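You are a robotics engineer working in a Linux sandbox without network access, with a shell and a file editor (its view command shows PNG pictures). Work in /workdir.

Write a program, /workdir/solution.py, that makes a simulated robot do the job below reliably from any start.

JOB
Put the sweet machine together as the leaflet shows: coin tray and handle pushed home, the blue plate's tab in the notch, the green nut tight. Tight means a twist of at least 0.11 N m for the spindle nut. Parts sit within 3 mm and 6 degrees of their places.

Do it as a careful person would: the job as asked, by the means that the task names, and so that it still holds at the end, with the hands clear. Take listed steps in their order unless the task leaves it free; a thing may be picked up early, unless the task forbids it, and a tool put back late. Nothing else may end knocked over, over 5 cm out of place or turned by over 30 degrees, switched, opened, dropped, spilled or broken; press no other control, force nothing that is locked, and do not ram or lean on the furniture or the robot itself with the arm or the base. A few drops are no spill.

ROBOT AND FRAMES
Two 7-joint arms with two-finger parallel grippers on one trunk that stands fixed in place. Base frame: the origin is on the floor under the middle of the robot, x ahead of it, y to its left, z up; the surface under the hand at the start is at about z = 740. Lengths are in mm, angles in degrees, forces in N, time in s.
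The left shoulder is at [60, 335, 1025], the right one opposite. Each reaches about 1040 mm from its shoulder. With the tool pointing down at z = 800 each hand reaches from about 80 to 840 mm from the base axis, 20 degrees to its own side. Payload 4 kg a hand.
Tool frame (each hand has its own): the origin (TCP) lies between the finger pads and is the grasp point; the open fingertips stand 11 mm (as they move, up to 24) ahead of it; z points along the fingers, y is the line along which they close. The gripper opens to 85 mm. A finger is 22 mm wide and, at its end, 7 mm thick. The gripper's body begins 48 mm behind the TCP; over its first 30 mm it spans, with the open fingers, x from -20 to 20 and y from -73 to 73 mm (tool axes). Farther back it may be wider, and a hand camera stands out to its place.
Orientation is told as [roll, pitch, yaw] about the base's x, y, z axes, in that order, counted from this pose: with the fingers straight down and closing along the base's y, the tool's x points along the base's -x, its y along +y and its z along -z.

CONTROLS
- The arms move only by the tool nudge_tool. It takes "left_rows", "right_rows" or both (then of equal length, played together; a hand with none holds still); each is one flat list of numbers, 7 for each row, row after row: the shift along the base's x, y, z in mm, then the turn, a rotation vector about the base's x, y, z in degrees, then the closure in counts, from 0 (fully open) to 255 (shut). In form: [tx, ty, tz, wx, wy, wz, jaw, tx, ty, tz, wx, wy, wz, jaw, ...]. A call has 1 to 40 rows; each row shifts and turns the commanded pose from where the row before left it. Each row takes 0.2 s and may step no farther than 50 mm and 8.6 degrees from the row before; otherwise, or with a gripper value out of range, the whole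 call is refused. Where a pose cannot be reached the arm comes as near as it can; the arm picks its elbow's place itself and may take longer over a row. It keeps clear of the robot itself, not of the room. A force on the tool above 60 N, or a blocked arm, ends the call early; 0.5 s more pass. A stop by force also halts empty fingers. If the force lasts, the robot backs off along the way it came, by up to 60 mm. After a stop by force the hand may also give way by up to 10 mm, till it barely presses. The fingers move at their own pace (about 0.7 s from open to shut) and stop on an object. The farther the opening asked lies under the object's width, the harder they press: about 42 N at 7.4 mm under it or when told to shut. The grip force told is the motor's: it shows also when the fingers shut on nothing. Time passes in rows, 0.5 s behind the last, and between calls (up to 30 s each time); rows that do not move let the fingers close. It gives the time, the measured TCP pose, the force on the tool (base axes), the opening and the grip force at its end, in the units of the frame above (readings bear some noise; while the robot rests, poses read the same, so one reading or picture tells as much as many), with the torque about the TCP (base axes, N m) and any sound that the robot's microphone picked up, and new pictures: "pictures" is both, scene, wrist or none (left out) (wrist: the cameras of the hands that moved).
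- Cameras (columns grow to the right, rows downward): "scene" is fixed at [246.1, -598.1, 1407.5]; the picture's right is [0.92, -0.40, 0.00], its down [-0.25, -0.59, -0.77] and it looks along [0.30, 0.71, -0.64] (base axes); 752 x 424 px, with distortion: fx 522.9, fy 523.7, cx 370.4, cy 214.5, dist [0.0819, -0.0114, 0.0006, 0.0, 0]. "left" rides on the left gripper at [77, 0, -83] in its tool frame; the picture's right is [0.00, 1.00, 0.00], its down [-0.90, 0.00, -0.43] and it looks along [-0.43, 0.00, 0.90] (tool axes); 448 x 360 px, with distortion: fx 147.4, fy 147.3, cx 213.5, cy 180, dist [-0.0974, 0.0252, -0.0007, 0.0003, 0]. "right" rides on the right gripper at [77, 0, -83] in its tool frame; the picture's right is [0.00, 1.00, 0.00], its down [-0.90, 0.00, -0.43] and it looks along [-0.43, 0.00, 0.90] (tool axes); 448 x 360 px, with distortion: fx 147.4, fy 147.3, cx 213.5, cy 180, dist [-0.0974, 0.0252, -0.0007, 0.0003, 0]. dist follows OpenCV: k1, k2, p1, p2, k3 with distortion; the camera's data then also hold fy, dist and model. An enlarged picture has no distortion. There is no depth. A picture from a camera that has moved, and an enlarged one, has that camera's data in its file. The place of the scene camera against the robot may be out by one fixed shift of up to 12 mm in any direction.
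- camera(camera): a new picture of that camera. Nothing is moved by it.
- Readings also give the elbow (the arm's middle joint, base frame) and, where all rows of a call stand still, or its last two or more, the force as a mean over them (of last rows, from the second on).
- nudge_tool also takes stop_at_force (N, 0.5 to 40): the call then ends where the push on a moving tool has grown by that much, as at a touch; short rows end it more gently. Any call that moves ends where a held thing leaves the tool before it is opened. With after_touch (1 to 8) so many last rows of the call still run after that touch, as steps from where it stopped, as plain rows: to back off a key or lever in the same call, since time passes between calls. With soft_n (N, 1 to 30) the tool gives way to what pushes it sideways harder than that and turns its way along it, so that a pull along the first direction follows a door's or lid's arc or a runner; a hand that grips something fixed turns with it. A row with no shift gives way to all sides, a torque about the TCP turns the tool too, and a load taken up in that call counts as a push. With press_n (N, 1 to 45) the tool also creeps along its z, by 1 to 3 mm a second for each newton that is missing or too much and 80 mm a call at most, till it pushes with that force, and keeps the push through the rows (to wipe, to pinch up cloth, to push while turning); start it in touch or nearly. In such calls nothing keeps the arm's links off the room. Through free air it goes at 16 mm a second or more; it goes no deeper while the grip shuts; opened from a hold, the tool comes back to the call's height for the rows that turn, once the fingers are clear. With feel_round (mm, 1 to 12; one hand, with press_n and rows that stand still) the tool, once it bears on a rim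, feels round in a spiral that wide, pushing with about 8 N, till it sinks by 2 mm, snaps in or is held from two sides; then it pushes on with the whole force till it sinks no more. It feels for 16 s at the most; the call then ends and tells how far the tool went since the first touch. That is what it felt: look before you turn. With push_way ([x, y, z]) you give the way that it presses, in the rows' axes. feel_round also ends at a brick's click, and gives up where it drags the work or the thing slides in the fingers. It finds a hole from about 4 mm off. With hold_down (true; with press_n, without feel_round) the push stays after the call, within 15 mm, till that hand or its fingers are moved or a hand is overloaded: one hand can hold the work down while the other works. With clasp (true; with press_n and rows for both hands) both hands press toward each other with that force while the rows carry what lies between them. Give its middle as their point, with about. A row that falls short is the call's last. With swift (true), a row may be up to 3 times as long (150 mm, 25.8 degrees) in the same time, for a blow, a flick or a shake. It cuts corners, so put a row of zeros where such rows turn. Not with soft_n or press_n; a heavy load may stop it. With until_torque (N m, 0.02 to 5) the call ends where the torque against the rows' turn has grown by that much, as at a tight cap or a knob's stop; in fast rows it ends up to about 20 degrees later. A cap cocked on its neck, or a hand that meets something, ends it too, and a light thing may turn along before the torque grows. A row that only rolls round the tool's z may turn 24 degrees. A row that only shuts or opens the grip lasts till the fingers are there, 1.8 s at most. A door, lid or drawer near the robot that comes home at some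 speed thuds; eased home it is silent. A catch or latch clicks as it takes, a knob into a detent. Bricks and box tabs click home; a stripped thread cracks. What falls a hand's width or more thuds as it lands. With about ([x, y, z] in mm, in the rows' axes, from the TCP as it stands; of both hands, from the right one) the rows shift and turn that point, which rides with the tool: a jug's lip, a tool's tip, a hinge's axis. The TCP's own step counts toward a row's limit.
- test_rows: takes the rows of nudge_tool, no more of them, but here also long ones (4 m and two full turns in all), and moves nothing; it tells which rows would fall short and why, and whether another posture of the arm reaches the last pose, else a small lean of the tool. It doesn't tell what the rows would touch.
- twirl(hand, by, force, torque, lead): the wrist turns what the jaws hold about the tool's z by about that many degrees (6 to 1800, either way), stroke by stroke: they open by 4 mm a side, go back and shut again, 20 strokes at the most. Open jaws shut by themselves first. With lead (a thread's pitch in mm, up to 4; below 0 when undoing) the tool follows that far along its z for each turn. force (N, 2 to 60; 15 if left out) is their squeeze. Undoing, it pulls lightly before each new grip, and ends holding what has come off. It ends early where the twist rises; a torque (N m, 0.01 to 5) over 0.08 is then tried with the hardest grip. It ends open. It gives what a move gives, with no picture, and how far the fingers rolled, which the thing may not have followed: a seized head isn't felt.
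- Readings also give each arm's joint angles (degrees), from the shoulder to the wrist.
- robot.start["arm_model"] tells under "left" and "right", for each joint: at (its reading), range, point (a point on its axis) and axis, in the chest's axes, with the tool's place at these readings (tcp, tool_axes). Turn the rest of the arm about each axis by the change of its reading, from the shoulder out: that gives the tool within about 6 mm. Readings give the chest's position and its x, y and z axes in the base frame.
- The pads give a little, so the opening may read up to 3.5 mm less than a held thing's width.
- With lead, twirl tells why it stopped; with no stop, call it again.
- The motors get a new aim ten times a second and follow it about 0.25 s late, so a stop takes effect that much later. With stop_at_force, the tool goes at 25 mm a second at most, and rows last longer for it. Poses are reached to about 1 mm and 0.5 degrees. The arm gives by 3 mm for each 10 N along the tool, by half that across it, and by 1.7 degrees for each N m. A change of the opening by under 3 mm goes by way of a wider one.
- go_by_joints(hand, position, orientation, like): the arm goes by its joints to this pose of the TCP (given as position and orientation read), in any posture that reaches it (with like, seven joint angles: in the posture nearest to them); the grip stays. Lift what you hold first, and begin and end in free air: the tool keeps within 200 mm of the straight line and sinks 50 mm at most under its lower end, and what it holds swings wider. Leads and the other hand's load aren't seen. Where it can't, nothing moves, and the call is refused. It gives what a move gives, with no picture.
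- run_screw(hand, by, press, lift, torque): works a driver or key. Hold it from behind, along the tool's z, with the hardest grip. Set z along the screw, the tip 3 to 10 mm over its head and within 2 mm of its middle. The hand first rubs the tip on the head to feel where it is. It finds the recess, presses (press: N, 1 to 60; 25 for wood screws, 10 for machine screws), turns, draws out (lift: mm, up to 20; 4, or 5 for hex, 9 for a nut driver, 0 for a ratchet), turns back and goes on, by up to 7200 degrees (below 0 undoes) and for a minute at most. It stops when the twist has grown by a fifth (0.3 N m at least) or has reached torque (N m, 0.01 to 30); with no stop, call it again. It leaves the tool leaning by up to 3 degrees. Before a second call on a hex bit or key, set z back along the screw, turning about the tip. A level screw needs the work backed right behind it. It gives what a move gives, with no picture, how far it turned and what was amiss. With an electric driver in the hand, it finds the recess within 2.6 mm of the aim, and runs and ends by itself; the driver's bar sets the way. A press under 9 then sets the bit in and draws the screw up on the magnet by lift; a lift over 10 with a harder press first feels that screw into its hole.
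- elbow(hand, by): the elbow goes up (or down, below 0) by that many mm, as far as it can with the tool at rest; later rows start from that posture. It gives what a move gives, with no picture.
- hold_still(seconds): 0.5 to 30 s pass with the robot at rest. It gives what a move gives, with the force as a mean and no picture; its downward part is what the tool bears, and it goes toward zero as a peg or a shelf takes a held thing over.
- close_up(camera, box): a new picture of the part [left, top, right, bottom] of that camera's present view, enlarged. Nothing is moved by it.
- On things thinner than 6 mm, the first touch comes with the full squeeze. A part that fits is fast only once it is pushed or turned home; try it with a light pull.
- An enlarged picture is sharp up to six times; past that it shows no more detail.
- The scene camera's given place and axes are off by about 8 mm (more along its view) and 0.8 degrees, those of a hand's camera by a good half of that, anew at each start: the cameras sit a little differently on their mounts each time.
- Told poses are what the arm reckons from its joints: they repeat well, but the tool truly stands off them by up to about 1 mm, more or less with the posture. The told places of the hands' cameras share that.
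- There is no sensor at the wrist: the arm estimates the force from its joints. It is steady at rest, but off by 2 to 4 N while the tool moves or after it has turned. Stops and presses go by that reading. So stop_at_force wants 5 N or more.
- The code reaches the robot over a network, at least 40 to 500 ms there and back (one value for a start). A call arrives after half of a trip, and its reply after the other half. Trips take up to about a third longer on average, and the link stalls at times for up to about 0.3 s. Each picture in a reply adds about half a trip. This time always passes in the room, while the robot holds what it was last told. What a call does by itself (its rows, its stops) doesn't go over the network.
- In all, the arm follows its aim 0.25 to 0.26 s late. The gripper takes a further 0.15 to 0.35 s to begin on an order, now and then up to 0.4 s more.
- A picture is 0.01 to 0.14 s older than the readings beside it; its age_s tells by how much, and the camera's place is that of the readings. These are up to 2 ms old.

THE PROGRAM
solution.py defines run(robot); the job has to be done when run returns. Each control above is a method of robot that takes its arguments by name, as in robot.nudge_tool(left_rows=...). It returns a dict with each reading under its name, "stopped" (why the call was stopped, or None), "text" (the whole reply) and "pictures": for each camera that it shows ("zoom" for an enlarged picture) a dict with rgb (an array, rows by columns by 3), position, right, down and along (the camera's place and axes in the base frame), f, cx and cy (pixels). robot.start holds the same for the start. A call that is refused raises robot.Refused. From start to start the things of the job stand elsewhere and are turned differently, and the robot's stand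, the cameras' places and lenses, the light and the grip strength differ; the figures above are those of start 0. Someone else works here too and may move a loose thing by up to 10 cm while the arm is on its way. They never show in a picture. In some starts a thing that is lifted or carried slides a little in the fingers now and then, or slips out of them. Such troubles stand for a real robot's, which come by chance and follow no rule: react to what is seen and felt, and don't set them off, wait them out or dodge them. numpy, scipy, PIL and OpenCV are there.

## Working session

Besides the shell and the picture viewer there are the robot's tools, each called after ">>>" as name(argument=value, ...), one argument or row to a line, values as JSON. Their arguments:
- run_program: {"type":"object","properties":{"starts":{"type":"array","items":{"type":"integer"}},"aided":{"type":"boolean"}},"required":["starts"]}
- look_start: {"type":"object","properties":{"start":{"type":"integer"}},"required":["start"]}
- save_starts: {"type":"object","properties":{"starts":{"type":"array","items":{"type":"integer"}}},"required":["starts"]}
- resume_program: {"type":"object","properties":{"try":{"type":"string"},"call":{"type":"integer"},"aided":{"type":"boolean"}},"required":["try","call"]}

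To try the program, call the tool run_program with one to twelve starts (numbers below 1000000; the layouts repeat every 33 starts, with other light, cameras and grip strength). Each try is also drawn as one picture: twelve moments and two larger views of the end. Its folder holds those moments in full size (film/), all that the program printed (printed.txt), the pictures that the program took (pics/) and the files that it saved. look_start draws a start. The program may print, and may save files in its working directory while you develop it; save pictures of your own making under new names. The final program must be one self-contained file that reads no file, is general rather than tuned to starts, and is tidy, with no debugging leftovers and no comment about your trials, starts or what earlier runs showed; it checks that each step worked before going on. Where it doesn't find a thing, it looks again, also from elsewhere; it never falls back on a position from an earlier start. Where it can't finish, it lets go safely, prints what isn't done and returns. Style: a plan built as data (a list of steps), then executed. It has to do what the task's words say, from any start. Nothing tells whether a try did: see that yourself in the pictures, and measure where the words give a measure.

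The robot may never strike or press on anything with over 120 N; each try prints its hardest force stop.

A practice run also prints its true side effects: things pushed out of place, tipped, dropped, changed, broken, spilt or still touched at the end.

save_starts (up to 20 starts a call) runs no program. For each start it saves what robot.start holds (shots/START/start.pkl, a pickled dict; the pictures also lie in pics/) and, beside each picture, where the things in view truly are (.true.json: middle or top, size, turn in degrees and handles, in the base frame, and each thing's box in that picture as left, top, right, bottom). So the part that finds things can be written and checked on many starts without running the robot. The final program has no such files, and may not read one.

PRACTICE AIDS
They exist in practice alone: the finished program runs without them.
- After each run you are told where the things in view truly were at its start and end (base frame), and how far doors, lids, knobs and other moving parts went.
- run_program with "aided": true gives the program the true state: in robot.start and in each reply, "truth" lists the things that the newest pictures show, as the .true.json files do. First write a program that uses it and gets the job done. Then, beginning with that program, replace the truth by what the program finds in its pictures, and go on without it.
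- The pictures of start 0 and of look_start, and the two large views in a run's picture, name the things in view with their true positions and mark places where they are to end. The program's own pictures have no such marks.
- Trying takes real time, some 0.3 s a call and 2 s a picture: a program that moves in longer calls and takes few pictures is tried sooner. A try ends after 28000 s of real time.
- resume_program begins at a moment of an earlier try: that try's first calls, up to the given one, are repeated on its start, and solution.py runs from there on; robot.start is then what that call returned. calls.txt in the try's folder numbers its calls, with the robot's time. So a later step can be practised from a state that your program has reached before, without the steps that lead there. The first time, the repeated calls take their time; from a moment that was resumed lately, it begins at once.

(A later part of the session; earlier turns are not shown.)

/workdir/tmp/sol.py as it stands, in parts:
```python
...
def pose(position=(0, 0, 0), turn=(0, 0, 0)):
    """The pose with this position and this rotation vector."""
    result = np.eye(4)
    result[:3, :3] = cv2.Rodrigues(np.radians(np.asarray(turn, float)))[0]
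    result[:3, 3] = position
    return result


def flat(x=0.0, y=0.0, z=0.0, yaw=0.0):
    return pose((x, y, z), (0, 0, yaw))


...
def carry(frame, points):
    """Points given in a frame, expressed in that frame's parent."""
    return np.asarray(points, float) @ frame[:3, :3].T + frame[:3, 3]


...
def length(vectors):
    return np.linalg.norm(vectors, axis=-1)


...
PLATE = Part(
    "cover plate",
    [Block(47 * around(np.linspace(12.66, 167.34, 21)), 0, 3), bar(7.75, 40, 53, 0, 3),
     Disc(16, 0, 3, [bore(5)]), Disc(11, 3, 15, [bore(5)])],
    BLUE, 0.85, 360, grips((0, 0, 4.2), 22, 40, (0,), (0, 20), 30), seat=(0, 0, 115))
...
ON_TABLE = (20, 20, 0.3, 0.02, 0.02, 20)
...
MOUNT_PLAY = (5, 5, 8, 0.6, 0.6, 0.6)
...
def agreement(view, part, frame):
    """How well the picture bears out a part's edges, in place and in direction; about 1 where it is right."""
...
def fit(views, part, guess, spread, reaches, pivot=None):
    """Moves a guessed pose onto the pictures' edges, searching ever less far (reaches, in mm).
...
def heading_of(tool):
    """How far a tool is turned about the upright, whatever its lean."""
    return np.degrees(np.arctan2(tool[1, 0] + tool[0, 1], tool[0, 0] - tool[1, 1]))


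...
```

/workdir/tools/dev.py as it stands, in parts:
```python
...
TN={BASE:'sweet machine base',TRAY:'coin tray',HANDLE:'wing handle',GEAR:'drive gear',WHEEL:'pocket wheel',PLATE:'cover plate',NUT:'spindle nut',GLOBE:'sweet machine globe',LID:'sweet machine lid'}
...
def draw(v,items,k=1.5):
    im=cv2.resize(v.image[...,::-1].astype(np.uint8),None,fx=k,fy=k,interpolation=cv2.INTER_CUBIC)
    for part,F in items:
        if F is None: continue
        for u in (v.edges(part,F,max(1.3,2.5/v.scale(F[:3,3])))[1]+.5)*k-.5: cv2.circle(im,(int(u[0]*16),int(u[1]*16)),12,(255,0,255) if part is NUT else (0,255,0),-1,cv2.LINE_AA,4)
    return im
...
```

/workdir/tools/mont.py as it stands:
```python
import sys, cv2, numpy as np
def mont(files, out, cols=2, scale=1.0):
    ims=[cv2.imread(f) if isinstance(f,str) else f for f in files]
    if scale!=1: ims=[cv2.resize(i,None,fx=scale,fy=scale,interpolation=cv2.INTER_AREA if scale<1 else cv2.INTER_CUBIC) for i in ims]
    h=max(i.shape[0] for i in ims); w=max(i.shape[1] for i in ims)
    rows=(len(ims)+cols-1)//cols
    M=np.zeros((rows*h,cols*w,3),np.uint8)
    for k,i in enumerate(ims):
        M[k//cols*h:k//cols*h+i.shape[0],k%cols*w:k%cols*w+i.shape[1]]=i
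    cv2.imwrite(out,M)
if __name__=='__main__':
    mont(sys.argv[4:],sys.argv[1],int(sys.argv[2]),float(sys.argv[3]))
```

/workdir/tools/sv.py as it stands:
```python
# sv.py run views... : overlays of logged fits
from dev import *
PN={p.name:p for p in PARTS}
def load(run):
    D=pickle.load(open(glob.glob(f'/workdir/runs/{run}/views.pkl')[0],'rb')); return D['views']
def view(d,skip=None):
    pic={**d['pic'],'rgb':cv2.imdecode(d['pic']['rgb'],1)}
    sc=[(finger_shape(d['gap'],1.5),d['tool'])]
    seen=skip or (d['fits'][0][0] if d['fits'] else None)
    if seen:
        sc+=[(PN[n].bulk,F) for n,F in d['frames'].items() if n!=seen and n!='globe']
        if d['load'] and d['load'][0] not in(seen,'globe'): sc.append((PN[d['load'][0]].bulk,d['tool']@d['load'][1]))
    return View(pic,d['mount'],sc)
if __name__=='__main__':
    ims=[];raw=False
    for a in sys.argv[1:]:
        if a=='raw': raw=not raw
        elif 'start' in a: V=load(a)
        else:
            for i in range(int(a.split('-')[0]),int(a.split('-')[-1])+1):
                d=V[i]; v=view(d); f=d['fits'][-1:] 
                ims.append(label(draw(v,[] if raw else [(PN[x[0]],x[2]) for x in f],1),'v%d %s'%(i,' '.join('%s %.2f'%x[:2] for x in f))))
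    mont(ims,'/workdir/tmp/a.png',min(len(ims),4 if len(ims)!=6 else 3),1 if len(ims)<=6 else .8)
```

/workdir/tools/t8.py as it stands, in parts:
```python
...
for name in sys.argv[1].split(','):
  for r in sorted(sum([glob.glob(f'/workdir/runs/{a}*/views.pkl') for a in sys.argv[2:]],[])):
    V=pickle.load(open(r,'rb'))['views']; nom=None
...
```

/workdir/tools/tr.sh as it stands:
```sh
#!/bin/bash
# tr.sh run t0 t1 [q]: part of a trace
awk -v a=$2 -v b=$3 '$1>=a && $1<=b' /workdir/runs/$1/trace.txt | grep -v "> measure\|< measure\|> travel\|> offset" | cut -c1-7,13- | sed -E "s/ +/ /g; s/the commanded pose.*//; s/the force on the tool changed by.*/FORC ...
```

View /workdir/tmp/a.png

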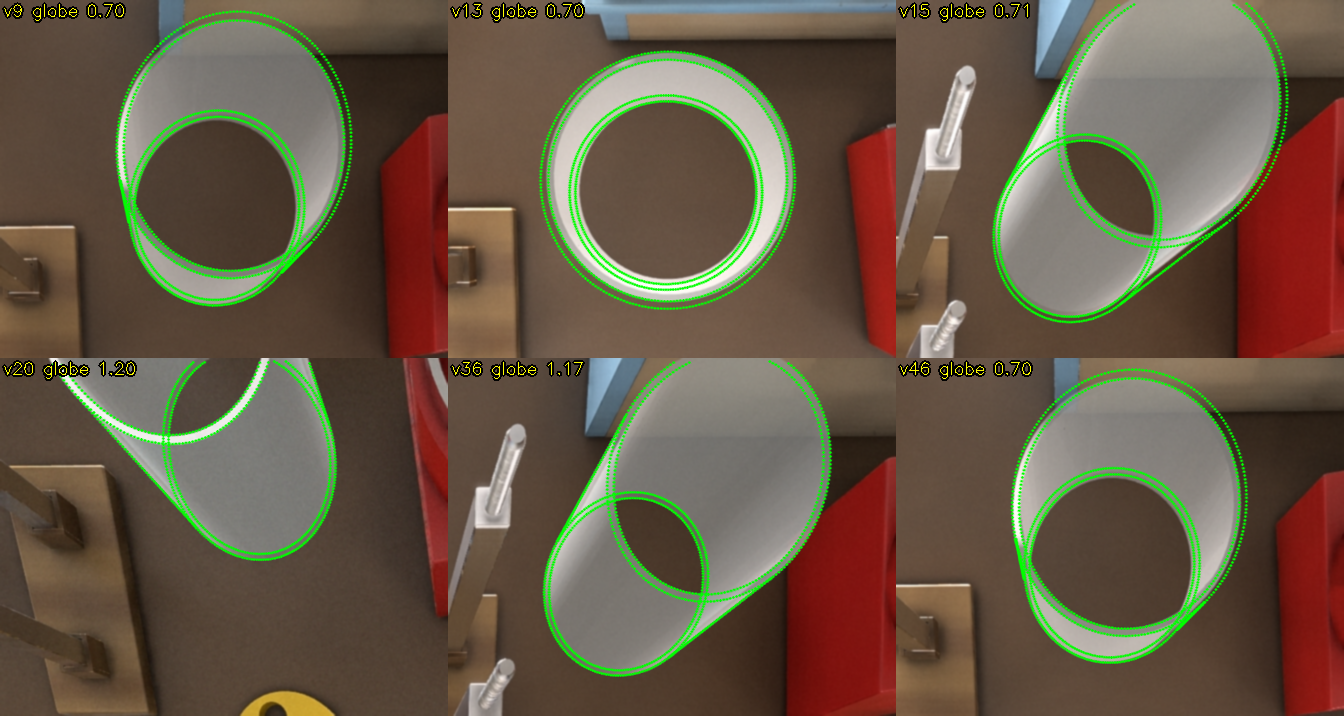

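```bash
cd /workdir && grep -h MOUNT runs/03[025]*/trace.txt | cut -c18- | head -40; tools/tr.sh 035_start34 425 530 | head -90
```

```text
   MOUNT [-5.00 -3.13 0.21 -0.00 -0.00 0.23 4.77 3.17 1.17 -0.18 -0.18 -0.30]
   MOUNT [-3.05 2.43 -0.26 -0.00 -0.00 0.09 -0.12 2.16 -3.42 -0.20 -0.18 -0.18]
   MOUNT [-3.03 -3.32 0.53 0.00 0.00 0.57 -3.49 0.90 5.62 0.09 0.03 0.22]
   MOUNT [0.77 -2.69 0.35 0.00 0.00 -0.03 3.09 -4.48 9.67 -0.32 -0.11 -0.02]
   MOUNT [-3.87 0.58 -0.59 -0.00 0.00 0.79 -1.69 -0.90 3.21 0.08 0.79 -0.46]
   MOUNT [-0.68 -1.22 0.09 0.00 -0.00 0.80 0.61 -1.27 -0.65 -0.33 0.27 -0.73]
   MOUNT [-1.23 -0.70 0.13 0.00 -0.00 0.87 0.15 -1.32 -0.67 -0.37 0.38 -0.76]
   MOUNT [-3.18 0.88 0.96 0.00 0.00 0.23 -1.13 2.63 1.60 0.03 0.08 -0.24]
   MOUNT [-2.80 -5.18 0.22 0.00 0.00 0.02 4.12 -0.75 -1.55 -0.51 0.10 -0.07]
   MOUNT [0.79 -6.31 -0.22 -0.00 0.00 0.20 3.03 -0.57 4.07 0.31 0.55 -0.08]
   MOUNT [4.09 3.15 0.19 0.00 0.00 -0.05 -1.86 -1.82 -4.66 0.17 -0.18 -0.06]
   MOUNT [4.67 -1.15 0.74 0.00 0.00 0.45 3.45 -3.45 3.06 0.29 -0.14 -0.45]
   MOUNT [9.42 2.63 0.26 0.00 0.00 0.29 -2.61 -5.69 -0.90 0.49 -0.02 -0.23]
   MOUNT [-3.12 -3.40 0.99 0.00 0.00 0.24 -2.53 1.29 5.19 0.15 -0.26 0.46]
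   MOUNT [0.75 -2.82 0.24 0.00 -0.00 0.54 2.18 -4.34 9.97 -0.24 0.23 -0.51]
   MOUNT [1.85 -0.43 -0.60 0.00 0.00 0.16 -0.03 -1.85 7.57 0.20 0.08 -0.18]
   MOUNT [-2.40 -2.10 0.33 0.00 0.00 -0.34 1.25 -0.08 5.86 -0.15 0.12 0.21]
   MOUNT [0.97 2.01 0.39 -0.00 0.00 -0.17 -1.59 -1.20 -1.25 -0.13 -0.10 0.12]
   MOUNT [-4.63 4.31 -0.38 0.00 -0.00 0.40 -3.00 1.06 9.51 -0.01 -0.15 -0.47]
   MOUNT [-6.03 1.15 0.58 0.00 -0.00 0.49 -0.03 3.84 5.74 -0.01 0.03 -0.47]
   MOUNT [4.92 -2.22 0.51 0.00 -0.00 -0.16 2.75 -7.00 -1.80 -0.29 -0.21 0.08]
   MOUNT [-2.58 -1.02 0.29 0.00 0.00 0.08 -0.65 3.54 -4.51 -0.08 0.18 -0.06]
   MOUNT [-2.04 2.74 -0.23 0.00 -0.00 -0.31 -0.59 3.28 -4.10 -0.13 0.11 0.12]
   MOUNT [-3.09 2.53 0.27 0.00 0.00 -0.02 -1.03 -1.08 3.94 -0.52 -0.19 -0.13]
   MOUNT [4.07 1.13 0.14 -0.00 0.00 0.34 -1.11 -0.70 -3.22 0.38 0.12 -0.30]
   MOUNT [1.14 7.73 0.00 0.00 -0.00 0.57 -6.03 -3.33 6.89 -0.05 0.02 -0.58]
   MOUNT [1.71 -0.12 0.68 -0.00 -0.00 -0.36 -0.87 -2.16 0.39 -0.09 -0.07 0.33]
   MOUNT [2.54 4.55 -0.14 0.00 0.00 -0.19 -3.51 -2.14 -0.99 -0.00 -0.12 0.10]
   MOUNT [-0.19 5.99 0.13 0.00 0.00 -0.23 -5.83 3.76 -13.45 0.01 -0.04 0.23]
   MOUNT [1.25 -4.56 -0.60 -0.00 -0.00 -0.50 7.86 -5.04 8.18 -0.20 -0.45 0.57]
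   MOUNT [2.30 -0.32 0.68 0.00 0.00 0.06 -1.20 -0.79 1.27 -0.08 0.52 0.11]
   MOUNT [0.85 1.57 0.19 0.00 0.00 -0.14 0.44 -0.85 -0.04 -0.01 -0.24 0.07]
   MOUNT [-3.34 1.02 0.57 -0.00 0.00 0.60 -2.19 2.61 1.57 -0.16 0.37 -0.50]
   MOUNT [-5.32 0.30 -0.42 -0.00 0.00 0.00 2.71 2.53 1.96 0.29 -0.31 0.32]
   MOUNT [1.17 -0.08 -0.21 0.00 0.00 -0.10 1.27 -1.64 0.32 -0.06 -0.06 -0.23]
   MOUNT [-6.16 -2.22 0.21 0.00 -0.00 -0.35 0.74 4.90 3.55 0.03 0.05 0.38]
   MOUNT [-5.13 -2.39 0.44 -0.00 -0.00 -0.21 -2.50 1.71 10.54 -0.08 0.66 0.40]
   MOUNT [-0.84 -1.68 -0.15 0.00 -0.00 -0.19 0.41 3.38 -4.22 0.26 -0.01 0.19]
 425.1 253 . n r 5 [0.3 -0.5 -0.6] -> [548.9 14.5 810.5] [0.1 18.1 150.6] e [-0.3 0.2 -0.1] F [2 2 2] Tz -0.39 g 44.5 36 
 426.9 254 . n r 5 [5.9 -3.3 0.1] -> [555.3 10.8 810.5] [0.1 18 150.6] e [0.5 -0.4 -0.1] F [2 1 2] Tz -0.35 g 44.5 37 
 428.5 255 . n r 5 [11.4 -6.3 0] {saf12} -> [562.3 6.8 810.4] [0.2 17.8 150.7] e [-3.9 2 -0.2] F [-8 3 2] Tz -0.02 g 44.5 37 
 430.3 256 . n r 6 [-17 9.5 0] -> [548.8 14.6 810.1] [0.1 18 150.6] e [-0.4 0.3 -0.5] F [-0 1 1] Tz 0.06 g 44.5 36 
 430.3 257 FIT v94 wing handle 0.89 [558.2 8.4 784.5] y-119.4 l0.1 n1 TRUE d[-1.9 -0.6] y-117 l0 z784
 430.3 257 HELD wing handle [-0.46 0.77 0.43] [0 -0 0]
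 432.1 258 . n r 5 [-0.2 -0.2 -0.9] -> [548.3 13.9 809.7] [0.1 18.1 150.6] e [-0.7 -0.3 -0] F [0 1 0] Tz 0.05 g 44.5 36 
 433.8 259 . n r 5 [0.7 0.3 0] -> [549.2 14.3 809.6] [0.1 18 150.6] e [0.2 0.1 -0.1] F [0 -1 -0] Tz 0.14 g 44.5 36 
 435.4 260 . n r 5 [5.5 -3.3 0.1] -> [550.5 13.7 809.9] [0.2 17.8 150.7] e [-4.2 2.7 0.2] F [-8 2 4] Tz -0.07 g 44.5 37 
 436.6 261 . n r 3 [-5.7 3.2 0] -> [549.2 14.7 808.9] [0.1 18.1 150.6] e [0.2 0.5 -0.8] F [-1 1 2] Tz 0.13 g 44.5 36 
 436.6 262 FIT v95 wing handle 0.84 [558.8 8.5 783.3] y-119.4 l0.1 n1 TRUE d[-2.2 -0.5] y-117 l0 z783
 436.6 262 HELD wing handle [-0.30 0.64 0.49] [0 -0 -0]
 438.5 263 . n r 5 [-0.2 -0 1.8] -> [548.8 13.9 810.7] [0.1 18.1 150.6] e [0 -0.2 -0.8] F [0 -0 1] Tz -0.02 g 44.5 36 
 440.1 264 . n r 5 [-0 0.2 0.8] -> [548.5 14.4 811.8] [0.1 18.1 150.6] e [-0.3 0.3 0.3] F [-1 1 1] Tz 0.16 g 44.5 37 
 441.7 265 . n r 5 [6 -3.4 -0.3] -> [554.4 11.1 811.1] [0.2 17.9 150.6] e [-0.1 0.1 -0.4] F [-1 -1 -2] Tz 0.09 g 44.5 37 
 443.3 266 . n r 5 [11.4 -6.3 0] {saf12} -> [562.2 7 811.3] [0.2 17.7 150.7] e [-3.6 2.4 -0.2] F [-9 3 0] Tz -0.21 g 44.5 37 
 445.1 267 . n r 6 [-17 9.5 0] -> [549.4 14.3 811.7] [0.1 18.1 150.6] e [0.6 0.2 0.2] F [1 1 0] Tz -0.13 g 44.5 36 
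 445.1 268 FIT v96 wing handle 0.86 [559 8 786.1] y-119.4 l0.1 n1 TRUE d[-2.1 -1] y-117 l0 z786
 445.1 268 HELD wing handle [-0.29 0.78 0.49] [0 -0 -0]
 446.9 269 . n r 5 [-0.3 -0.6 -0.9] -> [548.6 13.3 810.7] [0.1 18.1 150.6] e [0.1 -0.2 0.1] F [-2 1 1] Tz -0.14 g 44.5 37 
 448.6 270 . n r 5 [5.5 -2.9 -0.1] -> [554.1 10.5 810.5] [0.1 18.1 150.6] e [-0 0.1 -0.1] F [-2 1 -1] Tz -0.1 g 44.5 36 
 450.2 271 . n r 5 [11.4 -6.3 0] {saf12} -> [561.8 6.6 810.4] [0.1 17.8 150.7] e [-3.7 2.5 -0.2] F [-5 3 3] Tz -0.13 g 44.5 37 
 452 272 . n r 6 [-17 9.5 0] -> [548 13.3 810.2] [0.1 18.1 150.6] e [-0.5 -0.2 -0.4] F [2 -1 -0] Tz 0.07 g 44.5 36 
 452 273 FIT v97 wing handle 0.90 [557.4 6.8 784.6] y-119.4 l0.1 n1 TRUE d[-1.6 -1.2] y-118 l0 z784
 452 273 HELD wing handle [-0.29 1.00 0.49] [0 -0 -0]
 453.8 274 . n r 5 [0.9 1.6 -0] -> [549.3 14.8 810.3] [0.1 18.1 150.6] e [-0 -0.3 -0.3] F [0 1 1] Tz 0.08 g 44.5 37 
 455.4 275 . n r 5 [5.7 -2.8 0.3] -> [555.2 11 810.8] [0.2 18.1 150.5] e [0.2 -1 0.2] F [0 -2 0] Tz -0.18 g 44.5 36 
 457 276 . n r 5 [11.4 -6.3 0] {saf12} -> [562 7.3 810.7] [0.3 17.7 150.5] e [-4.4 1.7 0.1] F [-9 -2 1] Tz 0.08 g 44.5 36 
 458.9 277 . n r 6 [-17 9.5 0] -> [548.9 15.3 810.9] [0.1 18 150.6] e [-0.4 0.2 0.3] F [1 -0 -1] Tz 0.14 g 44.5 36 
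 458.9 278 FIT v98 wing handle 0.86 [558.2 8.8 785.3] y-119.4 l0.1 n1 TRUE d[-1.9 -1.1] y-118 l0 z785
 458.9 278 HELD wing handle [-0.41 1.01 0.45] [0 -0 -0]
 460.7 279 . n r 5 [-0.3 -0.8 -1.8] -> [547.9 14.3 809.2] [0.1 18.1 150.6] e [-1.2 -0.1 0.4] F [2 -0 0] Tz 0.05 g 44.5 36 
 462.3 280 . n r 5 [1.2 0.1 -0.4] -> [549.4 14.3 809] [0.1 18.1 150.6] e [0.3 -0.1 0.2] F [1 -1 -1] Tz 0.32 g 44.5 36 
 463.9 281 . n r 5 [5.3 -3.1 -0.2] -> [550.3 14.4 809.7] [0.2 17.8 150.7] e [-4.4 3.2 0.9] F [-7 -0 2] Tz 0.23 g 44.5 36 
 465.1 282 . n r 3 [-5.7 3.2 0] -> [549.1 14.9 808.5] [0.1 18.1 150.7] e [0 0.5 -0.3] F [0 -1 1] Tz 0.13 g 44.5 36 
 465.1 283 FIT v99 wing handle 0.80 [558.9 8.6 782.9] y-119.3 l0.1 n1 TRUE d[-2.2 -0.4] y-118 l0 z783
 465.1 283 HELD wing handle [-0.10 0.65 0.55] [-0 -0 -0]
 467.1 284 . n r 6 [-0.5 -0.2 3.6] -> [548.7 14.3 812.3] [0.1 18.1 150.6] e [0.1 0.1 -0.1] F [-0 -2 1] Tz 0.17 g 44.5 36 
 468.7 285 . n r 5 [5.6 -3.2 0.1] -> [553.5 11.2 811.3] [0.2 17.9 150.6] e [-0.8 0.1 -1.1] F [-2 -2 -4] Tz 0.23 g 44.5 37 
 470.3 286 . n r 5 [11.4 -6.3 0] {saf12} -> [562.2 6.9 811.3] [0.2 17.7 150.6] e [-3.4 2.2 -1.1] F [-4 4 -1] Tz -0.24 g 44.5 36 
 472.1 287 . n r 6 [-17 9.5 0] -> [548.2 14.8 812.6] [0.1 18.1 150.6] e [-0.4 0.6 0.2] F [2 0 -0] Tz -0.03 g 44.5 37 
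 472.1 288 FIT v100 wing handle 0.91 [557.7 8.6 787] y-119.4 l0.1 n1 TRUE d[-2.3 -0.4] y-118 l0 z787
 472.1 288 HELD wing handle [-0.37 0.72 0.46] [-0 -0 -0]
 474 289 . n r 5 [-0.1 -0.8 -2.8] -> [547.7 13.5 809.9] [0.1 18.1 150.6] e [-0.8 0 0.3] F [1 -0 1] Tz 0.02 g 44.5 37 
 475.6 290 . n r 5 [6.5 -3.2 -0.3] -> [555 11 810.3] [0.1 18.2 150.6] e [0.8 0.7 0.7] F [1 2 4] Tz -0.1 g 44.5 36 
 477.2 291 . n r 5 [11.4 -6.3 0] {saf12} -> [561.9 6.8 810.5] [0.2 17.9 150.6] e [-3.6 2.8 0.9] F [-9 3 4] Tz 0.03 g 44.5 37 
 479.2 292 . n r 6 [-17 9.5 0] -> [548.7 13.4 808.6] [0.2 18 150.6] e [0.2 -0.1 -1] F [0 0 0] Tz -0.12 g 44.5 37 
 479.2 293 FIT v101 wing handle 0.82 [557.7 7.2 783] y-119.5 l0.2 n1 TRUE d[-2.4 -0.8] y-118 l0 z783
 479.2 293 HELD wing handle [-0.77 0.89 0.33] [-0 -0 -0]
 481 294 . n r 5 [1.2 1.3 2] -> [550.2 14.5 810.8] [0.1 18.1 150.6] e [0.5 -0.3 -0.8] F [0 0 -0] Tz 0.1 g 44.5 36 
 482.6 295 . n r 5 [-0.5 0.3 0.8] -> [549.8 14.8 812.1] [0.1 18.1 150.6] e [0.1 0 0.5] F [1 0 0] Tz -0.08 g 44.5 36 
 484.2 296 . n r 5 [5.6 -3.2 -0.5] -> [555 11 811] [0.2 18 150.6] e [-0.4 -0.6 -0.6] F [0 -2 -1] Tz -0.12 g 44.5 37 
 485.9 297 . n r 5 [11.4 -6.3 0] {saf12} -> [562.3 7.2 811.3] [0.3 17.7 150.6] e [-4.5 1.9 -0.3] F [-7 -0 -2] Tz -0.11 g 44.5 36 
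 487.7 298 . n r 6 [-17 9.5 0] -> [549.1 15.2 812.5] [0 18.1 150.6] e [-0.6 0.4 0.9] F [0 0 -1] Tz -0.04 g 44.5 36 
 487.7 299 FIT v102 wing handle 0.85 [558.7 8.7 786.9] y-119.4 l0.1 n1 TRUE d[-1.4 -1.3] y-118 l0 z786
 487.7 299 HELD wing handle [-0.17 0.97 0.53] [-0 -0 -0]
 489.7 300 . n r 6 [-0.5 0.4 -2] -> [548 15.4 809.6] [0.1 18.1 150.6] e [-1.2 0.2 -0] F [-1 1 0] Tz 0.14 g 44.5 36 
 491.4 301 . n r 5 [6.9 -3.4 0] -> [550.7 14.3 809.7] [0.3 17.7 150.7] e [-4.2 2.3 0.1] F [-9 2 1] Tz -0.15 g 44.5 37 
 492.6 302 . n r 3 [-5.7 3.2 0] -> [550.3 14.8 809.5] [0.2 18.1 150.6] e [1.1 -0.4 -0.1] F [-2 -1 -0] Tz 0.12 g 44.5 36 
 492.6 303 FIT v103 wing handle 0.79 [559.1 8.5 783.9] y-119.5 l0.2 n1 TRUE d[-1.9 -1.4] y-118 l0 z784
 492.6 303 HELD wing handle [-0.92 1.04 0.28] [-0 -0 -0]
 494.4 304 . n r 5 [-0.1 -1.7 2] -> [549.5 13.5 811.5] [0.1 18.1 150.6] e [0.3 0 -0.1] F [-0 -0 -2] Tz 0.16 g 44.5 36 
 496 305 . n r 5 [5.3 -3.2 0.1] -> [554.6 10.4 811.3] [0.1 17.9 150.7] e [-0.2 0.1 -0.3] F [-2 2 -4] Tz 0.15 g 44.5 37 
 497.6 306 . n r 5 [11.4 -6.3 0] {saf12} -> [562 6.7 811.4] [0.2 17.6 150.7] e [-4.2 2.7 -0.2] F [-7 1 -3] Tz -0.18 g 44.5 37 
 499.5 307 . n r 6 [-17 9.5 0] -> [549.1 13.2 812.3] [0.1 18 150.6] e [-0.1 -0.3 0.7] F [2 0 -2] Tz -0.06 g 44.5 37 
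 499.5 308 FIT v104 wing handle 0.85 [558.3 6.8 786.7] y-119.4 l0.1 n1 TRUE d[-1.7 -1.1] y-118 l0 z786
 499.5 308 HELD wing handle [-0.50 0.97 0.42] [-0 -0 -0]
 501.5 309 . n r 6 [-0 0.9 -3.7] -> [549.1 14.4 807.7] [0.1 18 150.6] e [-0 0.1 -0.2] F [2 -0 1] Tz 0.1 g 44.5 37 
 503.1 310 . n r 5 [5.7 -3.3 0.2] -> [549.2 14.1 808.2] [0.2 17.5 150.8] e [-5.6 3 0.3] F [-6 3 -0] Tz -0.07 g 44.5 37 
 504.4 311 . n r 3 [-5.7 3.2 0] -> [548.9 14.2 808.8] [0.1 18.1 150.6] e [-0.2 -0.1 0.9] F [1 -1 -0] Tz -0.04 g 44.5 37 
 504.4 312 FIT v105 wing handle 0.84 [558.1 8 783.2] y-119.4 l0.1 n1 TRUE d[-1.9 -0.9] y-118 l0 z783
 504.4 312 HELD wing handle [-0.64 0.81 0.37] [-0 -0 -0]
 506.4 313 . n r 6 [0 -0.2 5.4] -> [549 14.1 813.8] [0.1 18 150.6] e [-0.2 0 0.5] F [1 0 -1] Tz 0.01 g 44.5 36 
 508 314 . n r 5 [5.9 -3.2 -0.5] -> [549.4 14.4 813.6] [0.2 17.5 150.8] e [-5.5 3.5 0.3] F [-8 2 2] Tz -0.04 g 44.5 36 
 509.2 315 . n r 3 [-5.7 3.2 0] -> [549 14.1 813.3] [0.1 18 150.7] e [-0.2 0 -0] F [-2 1 -0] Tz 0.02 g 44.5 36 
 509.2 316 FIT v106 wing handle 0.90 [558.6 8 787.7] y-119.3 l0.1 n1 TRUE d[-1.4 -1] y-118 l0 z788
 509.2 316 HELD wing handle [-0.29 0.60 0.49] [-0 -0 -0]
 511.2 317 . n r 6 [-1.2 -1.4 -2.7] -> [548.2 12.7 810.6] [0.1 18.1 150.6] e [0.2 0 -0] F [2 0 -0] Tz -0.04 g 44.5 36 
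 512.9 318 . n r 5 [5.5 -3.2 0] -> [553.9 10.4 811.2] [0 18 150.7] e [0.2 0.9 0.6] F [1 4 -2] Tz -0.05 g 44.5 36 
 514.5 319 . n r 5 [11.4 -6.3 0] {saf12} -> [561.8 6.3 811.2] [0 17.7 150.8] e [-3.2 3.1 0.6] F [-4 3 -2] Tz -0.08 g 44.5 36 
 516.3 320 . n r 6 [-17 9.5 0] -> [547.7 12.1 810.8] [0.2 18 150.6] e [-0.3 -0.6 0.2] F [0 -2 1] Tz 0.13 g 44.5 36 
 516.3 321 FIT v107 wing handle 0.86 [557.3 5.7 785.2] y-119.5 l0.2 n1 TRUE d[-1.8 -1.3] y-118 l0 z785
 516.3 321 HELD wing handle [-0.21 0.78 0.51] [-0 -0 -0]
 518.3 322 . n r 6 [1.6 3 0] -> [548.6 15.4 810.5] [0.1 18.1 150.6] e [-1 -0.3 -0.1] F [-0 -1 1] Tz -0.09 g 44.5 36 
 519.9 323 . n r 5 [1 0.3 0.1] -> [549.8 16.1 811.1] [0.1 18.1 150.6] e [0.2 0.4 0.5] F [-0 -2 1] Tz 0.18 g 44.5 36 
 521.6 324 . n r 5 [-0.2 -0.4 -0.5] -> [549.8 15.3 810.6] [0.1 18.1 150.6] e [0.2 -0.4 -0] F [0 -2 -1] Tz 0.05 g 44.5 36 
 523.2 325 . n r 5 [5.4 -2.8 0] -> [550.7 13.9 810.3] [0.3 17.8 150.6] e [-4.5 1.4 -0.3] F [-6 -1 1] Tz -0.16 g 44.5 37 
 524.4 326 . n r 3 [-5.7 3.2 0] -> [549.8 15.5 810] [0.2 18 150.5] e [0.2 -0.2 -0.6] F [-0 -4 -0] Tz 0.15 g 44.5 37 
 524.4 326 < pass_gate False
 525.4 327 . n r 2 [-4.3 0.6 -0] -> [545.4 16.2 810.7] [0.1 18.1 150.6] e [0.1 -0 0.1] F [2 -2 0] Tz 0.08 g 44.5 36 
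```

```bash
cd /workdir && tools/tr.sh 035_start34 385 426 | head -50; echo ...; tools/tr.sh 035_start34 525 625 | grep -v "\. n" | head -50
```

```text
 387.7 231 . n l 4 [0.4 0.4 0.1] -> [494 43.7 846.1] [-0.1 29.9 151.3] e [0.1 -1.6 0.9] F [1 -1 -0] Tz 0 g 85 0 
 387.7 232 FIT v88 base 1.14 [643.3 -35.7 740.2] y-118.3 l0 n3 TRUE d[0.4 0.6] y-118 l0 z740
 387.7 232 > seating coin tray [615.5 -20.6 745.3] y-118.3 l0.0
 387.7 233 FIT v89 coin tray 1.20 [615.2 -20.8 745.3] y-118.2 l0 n1 TRUE d[1 0.3] y-119 l0 z745
 387.7 233 < seating True
 387.7 233 VERIFY coin tray [0.3 -0.2 -0] [0 0 0.2] 0.3
 387.7 233 < is_home True
 387.7 233 > fit_part wing handle
 387.7 233 > take wing handle .
 394.1 235 . n l 19 [-23.9 444.7 164.8] -> [470 489.2 1010.8] [-0.1 0.1 179.8] e [0 -0.8 0.8] F [4 -1 -2] Tz -0.2 g 85 0 
 400.3 237 . n r 24 [-92.8 486.4 -189.9] -> [375.6 -4 821] [0.1 18.3 -47.6] e [-1.6 -0.4 0.9] F [-5 -3 -0] Tz 0.3 g 62 0 
 400.3 238 FIT v90 wing handle 1.23 [368.7 3.8 740] y40.2 l0 n3 TRUE d[0.7 -2.2] y43 l0 z740
 403.1 239 . n r 9 [5.3 -8.9 -24.6] -> [381.4 -13.6 795.5] [0.1 18.3 -50] e [-1.1 -1.1 0] F [-3 -2 -0] Tz 0.26 g 61.6 0 
 404.7 240 . n r 5 [1.1 1.1 -0] -> [382.4 -12.2 795.9] [0.1 18.3 -50] e [-0.1 0.3 0.4] F [-4 -2 -2] Tz 0.11 g 61.6 0 
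 406.9 241 . n r 8 [-6.3 7.2 -30.9] {saf14} -> [376.1 -5.4 765.3] [0.1 18.3 -50] e [-0 -0.4 0.3] F [1 -1 1] Tz 0.2 g 62 0 
 408.9 242 . n r 1 [0 0 0] -> [376.2 -5.4 765.6] [0.1 18.2 -50] e [0.1 -0.4 0.6] F [0 -1 0] Tz 0.06 g 44.5 36 
 408.9 242 > lift
 410.5 243 . n r 5 [0 0 12] -> [375.8 -5.4 777.5] [0.1 18.2 -50] e [-0.3 -0.4 0.5] F [2 1 1] Tz -0.09 g 44.5 37 
 410.5 243 > bring
 416.6 245 . n r 27 [154.6 30 78.6] -> [529.7 25.7 856] [-0.1 18 151.4] e [-1 0.6 0.4] F [2 3 2] Tz -0.34 g 44.5 37 
 416.6 246 FIT v91 base 1.07 [643.1 -39.2 740.2] y-119.1 l0 n3 TRUE d[0.3 -2.8] y-118 l0 z740
 416.6 247 FIT v92 wing handle 0.76 [538.9 19.9 830.4] y-118.6 l0.1 n1 TRUE d[-2.2 -0.1] y-116 l0 z830
 416.6 247 HELD wing handle [-0.83 0.80 0.31] [0 0 0]
 419.3 248 . n r 3 [15.1 -9.2 -33] -> [545.5 16.2 822.2] [0.1 18.1 150.6] e [-0.4 0.3 -0.4] F [2 1 1] Tz -0.03 g 44.5 37 
 420.7 249 . n r 4 [0 0 -12] -> [545.4 16.5 810.6] [0.1 18 150.6] e [-0.5 0.6 -0] F [2 1 0] Tz -0.15 g 44.5 37 
 420.7 249 > pass_gate ((0,-18,0),(0,0,0))
 421.7 250 . n r 2 [3.5 -1.9 0] -> [548.7 14.9 810.9] [0.1 18.1 150.6] e [-0.6 0.9 0.3] F [1 1 2] Tz -0.23 g 44.5 37 
 421.7 251 FIT v93 wing handle 0.84 [557.9 8.5 785.3] y-119.4 l0.1 n1 TRUE d[-2.1 -0.5] y-117 l0 z785
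 421.7 251 HELD wing handle [-0.51 1.01 0.42] [0 -0 0]
 423.5 252 . n r 5 [-0.2 0.4 0] -> [548.9 14.8 811.2] [0.1 18 150.6] e [-0.3 0.5 0.6] F [2 2 2] Tz -0.37 g 44.5 37 
 425.1 253 . n r 5 [0.3 -0.5 -0.6] -> [548.9 14.5 810.5] [0.1 18.1 150.6] e [-0.3 0.2 -0.1] F [2 2 2] Tz -0.39 g 44.5 36 
...
 525.4 327 TROUBLE the wing handle does not go in
 525.4 327 > recover
 525.4 327 > free_hand
 525.4 327 > put_down [532.1 44 740] y-90 l0.0
 531 330 > let_go
 532 331 > draw_back 62
 535.2 334 FIT v108 wing handle 1.27 [534.7 43.1 740] y-89.2 l0 n3 TRUE d[0.6 -1.9] y-89 l0 z740
 535.2 334 > face wing handle
 538.4 337 FIT v109 base 1.09 [643.2 -39.4 740.4] y-119.1 l0 n3 TRUE d[0.4 -3] y-118 l0 z740
 538.4 337 > seating wing handle
 538.4 338 FIT v110 wing handle 0.13 [560.7 6.7 785] y-119.1 l0 n1 TRUE d[26.6 -38.3] y-89 l0 z740
 538.4 338 FIT v110 wing handle 0.31 [574.6 -1.2 785] y-119.2 l0 n1 TRUE d[40.5 -46.2] y-89 l0 z740
 538.4 338 FIT v110 wing handle 0.17 [559.9 7.2 785] y-119.1 l0 n1 TRUE d[25.8 -37.8] y-89 l0 z740
 538.4 338 FIT v110 wing handle 0.37 [573.4 -0.4 785] y-119.1 l0.1 n1 TRUE d[39.3 -45.3] y-89 l0 z740
 538.4 338 < seating False
 538.4 338 > survey
 542.9 342 FIT v112 base 1.13 [644.1 -38.9 739.7] y151.2 l0 n3 TRUE d[13.4 1] y-118 l0 z740
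 542.9 342 FIT v112 base 1.14 [644.1 -38.8 739.6] y-119 l0 n1 TRUE d[1.2 -2.5] y-118 l0 z740
 542.9 343 FIT v113 lid 1.07 [640.6 -198.5 739.8] y0.6 l0 n1 TRUE d[-0.4 -2.5] y-90 l0 z740
 542.9 344 FIT v114 cover plate 0.94 [416.3 -273.6 739.9] y-33.3 l0 n3 TRUE d[-0.4 -1] y-33 l0 z740
 542.9 345 FIT v115 drive gear 1.50 [520.1 -162.2 739.9] y5.4 l0 n3 TRUE d[0.2 -1.1] y-164 l0 z740
 542.9 346 FIT v116 spindle nut 1.10 [501.9 -85.3 740] y15.7 l0 n3 TRUE d[0.9 -1.3] y152 l0 z740
 542.9 347 FIT v117 wing handle 1.09 [535.3 43.6 740] y-89.2 l0 n3 TRUE d[1.3 -1.4] y-89 l0 z740
 558.6 353 FIT v119 globe 1.22 [665.7 152.3 739.8] y0.4 l0 n1 TRUE d[0.7 0.3] y-94 l0 z740
 558.6 354 FIT v120 pocket wheel 1.08 [472.6 141.6 740] y20 l0 n3 TRUE d[0.7 0.6] y110 l0 z740
 558.6 354 > fit_part wing handle
 558.6 354 > take wing handle .
 566.3 357 FIT v121 wing handle 1.33 [534.4 46.3 740] y-89.2 l0 n3 TRUE d[0.3 1.3] y-89 l0 z740
 574.7 361 > lift
 576.4 362 > bring
 578.9 365 FIT v122 base 1.08 [643.5 -35.3 740] y-118.5 l0 n3 TRUE d[0.6 1] y-118 l0 z740
 578.9 366 FIT v123 wing handle 1.46 [543.1 17.7 829.8] y-119.1 l0.2 n1 TRUE d[1 0.8] y-119 l0 z830
 578.9 366 HELD wing handle [0.22 -0.67 0.31] [-0 -0 -0]
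 582.7 368 > pass_gate ((0,-18,0),(0,0,0))
 583.7 370 FIT v124 wing handle 1.58 [558.5 11 784.3] y-118.5 l0.1 n1 TRUE d[0.4 0.1] y-119 l0 z785
 583.7 370 HELD wing handle [0.22 -0.59 0.31] [-0 -0 0]
 590.4 374 < pass_gate True
 590.4 374 > let_go
 591.4 375 > draw_back 62
 594.7 377 > verify wing handle (0,0,0)
 594.7 377 > is_home wing handle (0,0,0)
 594.7 377 > face wing handle
 597 380 FIT v125 base 1.16 [643.7 -35.7 740.2] y-118.4 l0 n3 TRUE d[0.8 0.6] y-118 l0 z740
 597 380 > seating wing handle [574.2 1.8 785] y-118.4 l0.0
 597 381 FIT v126 wing handle 1.47 [574.1 1.9 785] y-118.3 l0.2 n1 TRUE d[1 0.9] y-118 l1 z784
 597 381 < seating True
 597 381 VERIFY wing handle [0 -0.1 -0] [0.2 0 0] 0.2
 597 381 < is_home True
 597 381 > fit_part drive gear
 597 381 > take drive gear .
```

```bash
cd /workdir && cat tools/dev.py | head -30; grep -n -A22 "> calibrate right" runs/035_start34/trace.txt | cut -c1-150 | grep -v travel | head -30; ls tools
```

```text
import sys,pickle,time,os,glob
sys.path[:0]=['/workdir/tools']
from mont import mont
_src=''.join(open(f).read() for f in sorted(glob.glob('/workdir/src/[a-y]_*.py')))
open('/workdir/tmp/sol.py','w').write(_src); sys.path.insert(0,'/workdir/tmp')
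from sol import *
import sol
np.set_printoptions(precision=2,suppress=True,linewidth=200)
TN={BASE:'sweet machine base',TRAY:'coin tray',HANDLE:'wing handle',GEAR:'drive gear',WHEEL:'pocket wheel',PLATE:'cover plate',NUT:'spindle nut',GLOBE:'sweet machine globe',LID:'sweet machine lid'}
def tpose(part,t):
    return flat(*t['centre'],t['yaw'])@pose(-part.middle*(1,1,0)-UP*(t['centre'][2]-t['foot_top_z'][0]))
def draw(v,items,k=1.5):
    im=cv2.resize(v.image[...,::-1].astype(np.uint8),None,fx=k,fy=k,interpolation=cv2.INTER_CUBIC)
    for part,F in items:
        if F is None: continue
        for u in (v.edges(part,F,max(1.3,2.5/v.scale(F[:3,3])))[1]+.5)*k-.5: cv2.circle(im,(int(u[0]*16),int(u[1]*16)),12,(255,0,255) if part is NUT else (0,255,0),-1,cv2.LINE_AA,4)
    return im
def label(im,t):
    cv2.putText(im,t,(3,16),0,.55,(0,0,0),3); cv2.putText(im,t,(3,16),0,.55,(0,255,255),1); return im
106: 172.2  209  114 > calibrate right
108- 177.2  211  116     . n l 15 [22.6 397.1 49.0]  -> [470.4 491.3 1009.1] [0.0 0.0 179.9] e [0.4 1.3 -0.9] F [3 -0 -2] Tz 0.07 g 85.0 0 q [16 27 58
110- 180.3  213  118     . n r 12 [-201.5 200.8 -13.3]  -> [267.9 -288.9 994.8] [-0.2 20.1 -167.8] e [-0.6 0.3 -1.9] F [5 4 0] Tz -0.42 g 85.0 0 q [-7
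112- 184.5  216  121     . n r 15 [142.9 82.3 -39.2]  -> [411.6 -205.3 955.5] [-0.1 -0.2 107.5] e [0.2 1.6 -2.0] F [4 2 0] Tz -0.15 g 85.0 0 q [-14 20
114- 187.0  218  124     . n r 8 [3.0 -9.5 -127.9]  -> [414.5 -214.8 827.6] [0.1 15.0 107.7] e [0.2 1.6 -2.0] F [4 2 1] Tz -0.36 g 85.0 0 q [10 34 -28
116- 191.6  222  127     . n r 18 [-7.6 -42.5 157.9]  -> [406.8 -256.8 985.3] [0.0 0.2 -167.6] e [0.0 2.1 -2.2] F [5 4 1] Tz -0.31 g 85.0 0 q [-35 20 
118- 195.5  225  130     . n r 15 [24.6 -37.5 -5.7]  -> [432.8 -294.4 979.5] [0.1 14.9 -82.8] e [1.4 -0.1 -0.1] F [3 3 1] Tz -0.13 g 85.0 0 q [-57 44 
120- 195.5  226  131   > unwind
121- 197.3  228  132      . n r 4 [0.0 0.0 90.4]  -> [432.4 -294.5 1070.1] [0.2 14.8 -82.9] e [1.0 -0.2 0.1] F [2 1 -1] Tz -0.13 g 85.0 0 q [-58 39 -9
122- 202.2  231  133      . g r 0 [0.0 0.0 0.0] {'hand': 'right'} -> [649.8 -334.9 1125.2] [-0.1 49.8 179.9] e [218.4 -40.6 55.2] F [2 3 0] Tz -0.63 g
123- 206.7  234  135     . n r 18 [-217.1 30.7 -137.7]  -> [432.8 -305.5 987.5] [0.1 0.2 -82.7] e [0.1 -1.3 0.0] F [5 3 0] Tz -0.12 g 85.0 0 q [-23 15
124- 206.7  235  136    MOUNT [1.25 -4.56 -0.60 -0.00 -0.00 -0.50 7.86 -5.04 8.18 -0.20 -0.45 0.57]
125- 206.7  235  136 > survey
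127- 211.8  238  138     . n r 17 [57.3 184.2 82.5]  -> [490.2 -120.2 1069.4] [-0.1 11.3 179.7] e [0.2 -0.2 -0.6] F [3 2 2] Tz -0.37 g 85.0 0 q [16 17
128- 211.8  244  140    FIT v65 base 1.19 [640.5 -29.8 739.9] y97.5 l0.0 n3 TRUE d[1.4 -2.6] y98 l0 z740
build.sh
dev.py
ed.py
lay.py
lay2.py
logm.py
m1.py
m2.py
m3.py
m4.py
mont.py
moved.py
off.py
post.py
q.py
ref2.py
refine.py
sum.sh
sv.py
t1.py
t2.py
t3.py
t4.py
t5.py
t6.py
t7.py
t8.py
th.py
tr.sh
vis0.py
```

```bash
cd /workdir/tools && cat > cal.py <<'EOF'
# cal.py RUNNO...: per camera error against truth after calibration, and the heights of the calibration views
from sv import *
for run in sorted(r for a in sys.argv[1:] for r in glob.glob(f'/workdir/runs/{a}*')):
    V=load(os.path.basename(run)); out=os.path.basename(run)
    for side in ('left','right'):
        cal=[i for i,d in enumerate(V) if d['side']==side and np.allclose(d['mount'],np.eye(4))][-6:]
        E=[]
        for d in V[cal[-1]+1:]:
            if d['side']!=side or not d['fits']: continue
            n,s,Fr=d['fits'][-1][:3]; p=PN[n]; t=d['truth'].get(TN[p])
            if t and s>.8 and Fr is not None and t['foot_top_z'][0]<741 and d['tool'][2,3]<1000:
                e=np.r_[carry(Fr,p.middle*(1,1,0))[:2]-t['centre'][:2],0]
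                if length(e)<8: E.append(e@flat(yaw=heading_of(d['tool']))[:3,:3])
        E=np.array(E).reshape(-1,3)
        out+=' | %s z%s n%d'%(side[0],[int(V[i]['tool'][2,3]-740) for i in cal],len(E))+(' e%s'%np.round(np.median(E,0)[:2],1) if len(E) else '')
    print(out.replace(', ',','))
EOF
python3 cal.py 030 032 035
```

```text
030_start10 | l z[259,219,196,204,91,220] n27 e[ 0.4 -0.2] | r z[256,216,89,97,89,217] n2 e[-1.4 -1.3]
030_start11 | l z[259,219,91,99,91,219] n37 e[-0.1  0.3] | r z[255,216,88,246,238,245] n0
030_start12 | l z[260,221,107,100,92,220] n2 e[-0.6 -0.2] | r z[254,214,86,95,86,214] n25 e[ 0.4 -0.5]
030_start14 | l z[260,220,169,206,93,222] n25 e[ 0.3 -1. ] | r z[255,216,88,96,163,217] n0
030_start16 | l z[260,220,169,101,93,221] n22 e[-0.2  0.1] | r z[256,217,89,97,165,218] n7 e[ 0.8 -0.2]
030_start17 | l z[259,219,181,204,91,220] n27 e[ 0.3 -0.2] | r z[256,216,88,96,88,216] n0
032_start11 | l z[259,219,91,99,91,219] n29 e[-0.5  0.5] | r z[255,216,88,246,237,246] n0
032_start18 | l z[260,220,167,100,92,220] n6 e[1.2 0.3] | r z[255,215,87,96,163,216] n21 e[-0.4 -0.7]
032_start19 | l z[261,221,198,206,94,222] n29 e[-0.  0.] | r z[256,216,89,97,164,217] n0
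032_start2 | l z[261,221,168,101,93,221] n33 e[-0.3 -0.3] | r z[257,217,89,98,89,218] n0
032_start3 | l z[258,218,91,99,90,219] n14 e[ 0. -0.] | r z[255,215,88,95,163,216] n20 e[-0.4  0.6]
032_start4 | l z[260,220,167,100,92,219] n26 e[-1.  -0.8] | r z[255,216,88,246,237,245] n10 e[-0.1  1.4]
035_start33 | l z[259,220,122,100,92,220] n16 e[ 0.2 -0.5] | r z[255,216,88,202,209,217] n16 e[-0.4  0.1]
035_start34 | l z[259,219,92,99,91,220] n12 e[0.1 0.9] | r z[254,215,87,245,239,247] n23 e[-1.2 -1.8]
035_start38 | l z[260,220,92,101,92,221] n4 e[0.1 0.2] | r z[255,215,88,95,163,216] n24 e[0.2 1.2]
035_start39 | l z[260,220,168,101,92,220] n22 e[ 0.6 -0.2] | r z[260,221,198,101,92,221] n7 e[-1.2 -0.2]
035_start40 | l z[258,219,152,100,91,221] n7 e[ 1.4 -0.2] | r z[256,216,89,231,223,246] n19 e[-0.8 -0.2]
035_start41 | l z[259,220,167,99,91,220] n8 e[0.1 0.4] | r z[256,216,88,96,88,217] n23 e[-0.8  1.1]
```

```bash
cd /workdir/tools && cat > cal2.py <<'EOF'
from sv import *
V=load('035_start34')
cal=[i for i,d in enumerate(V) if d['side']=='right' and np.allclose(d['mount'],np.eye(4))][-6:]
M=V[-1]['mount'] if V[-1]['side']=='right' else [d for d in V if d['side']=='right'][-1]['mount']
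F0=V[cal[0]]['frames']['cover plate']
views=[view(V[i],'cover plate') for i in cal]
fr,ch=fit(views,PLATE,F0,ON_TABLE+MOUNT_PLAY,(12, 10, 8, 6, 4, 3, 2, 1.3, 0.8, 0.5, 0.5)); print(ch)
ims=[]
for v in views:
    v.camera=v.camera@pose(ch[6:9],ch[9:]); print(agreement(v,PLATE,fr)); ims.append(draw(v,[(PLATE,fr)],1))
for i in (90,93):
    d=V[i]; ims.append(draw(view(d),[(PN[x[0]],x[2]) for x in d['fits'][-1:]],1))
mont(ims,'/workdir/tmp/a.png',4,1)
EOF
python3 cal2.py
```

```text
[ 1.25 -4.56 -0.6  -0.   -0.   -0.5   7.86 -5.04  8.18 -0.2  -0.45  0.57]
1.0098099791196338
1.1193898691504385
1.1021565791692807
1.0838588493520103
1.119071725262587
1.1210821177167458
```

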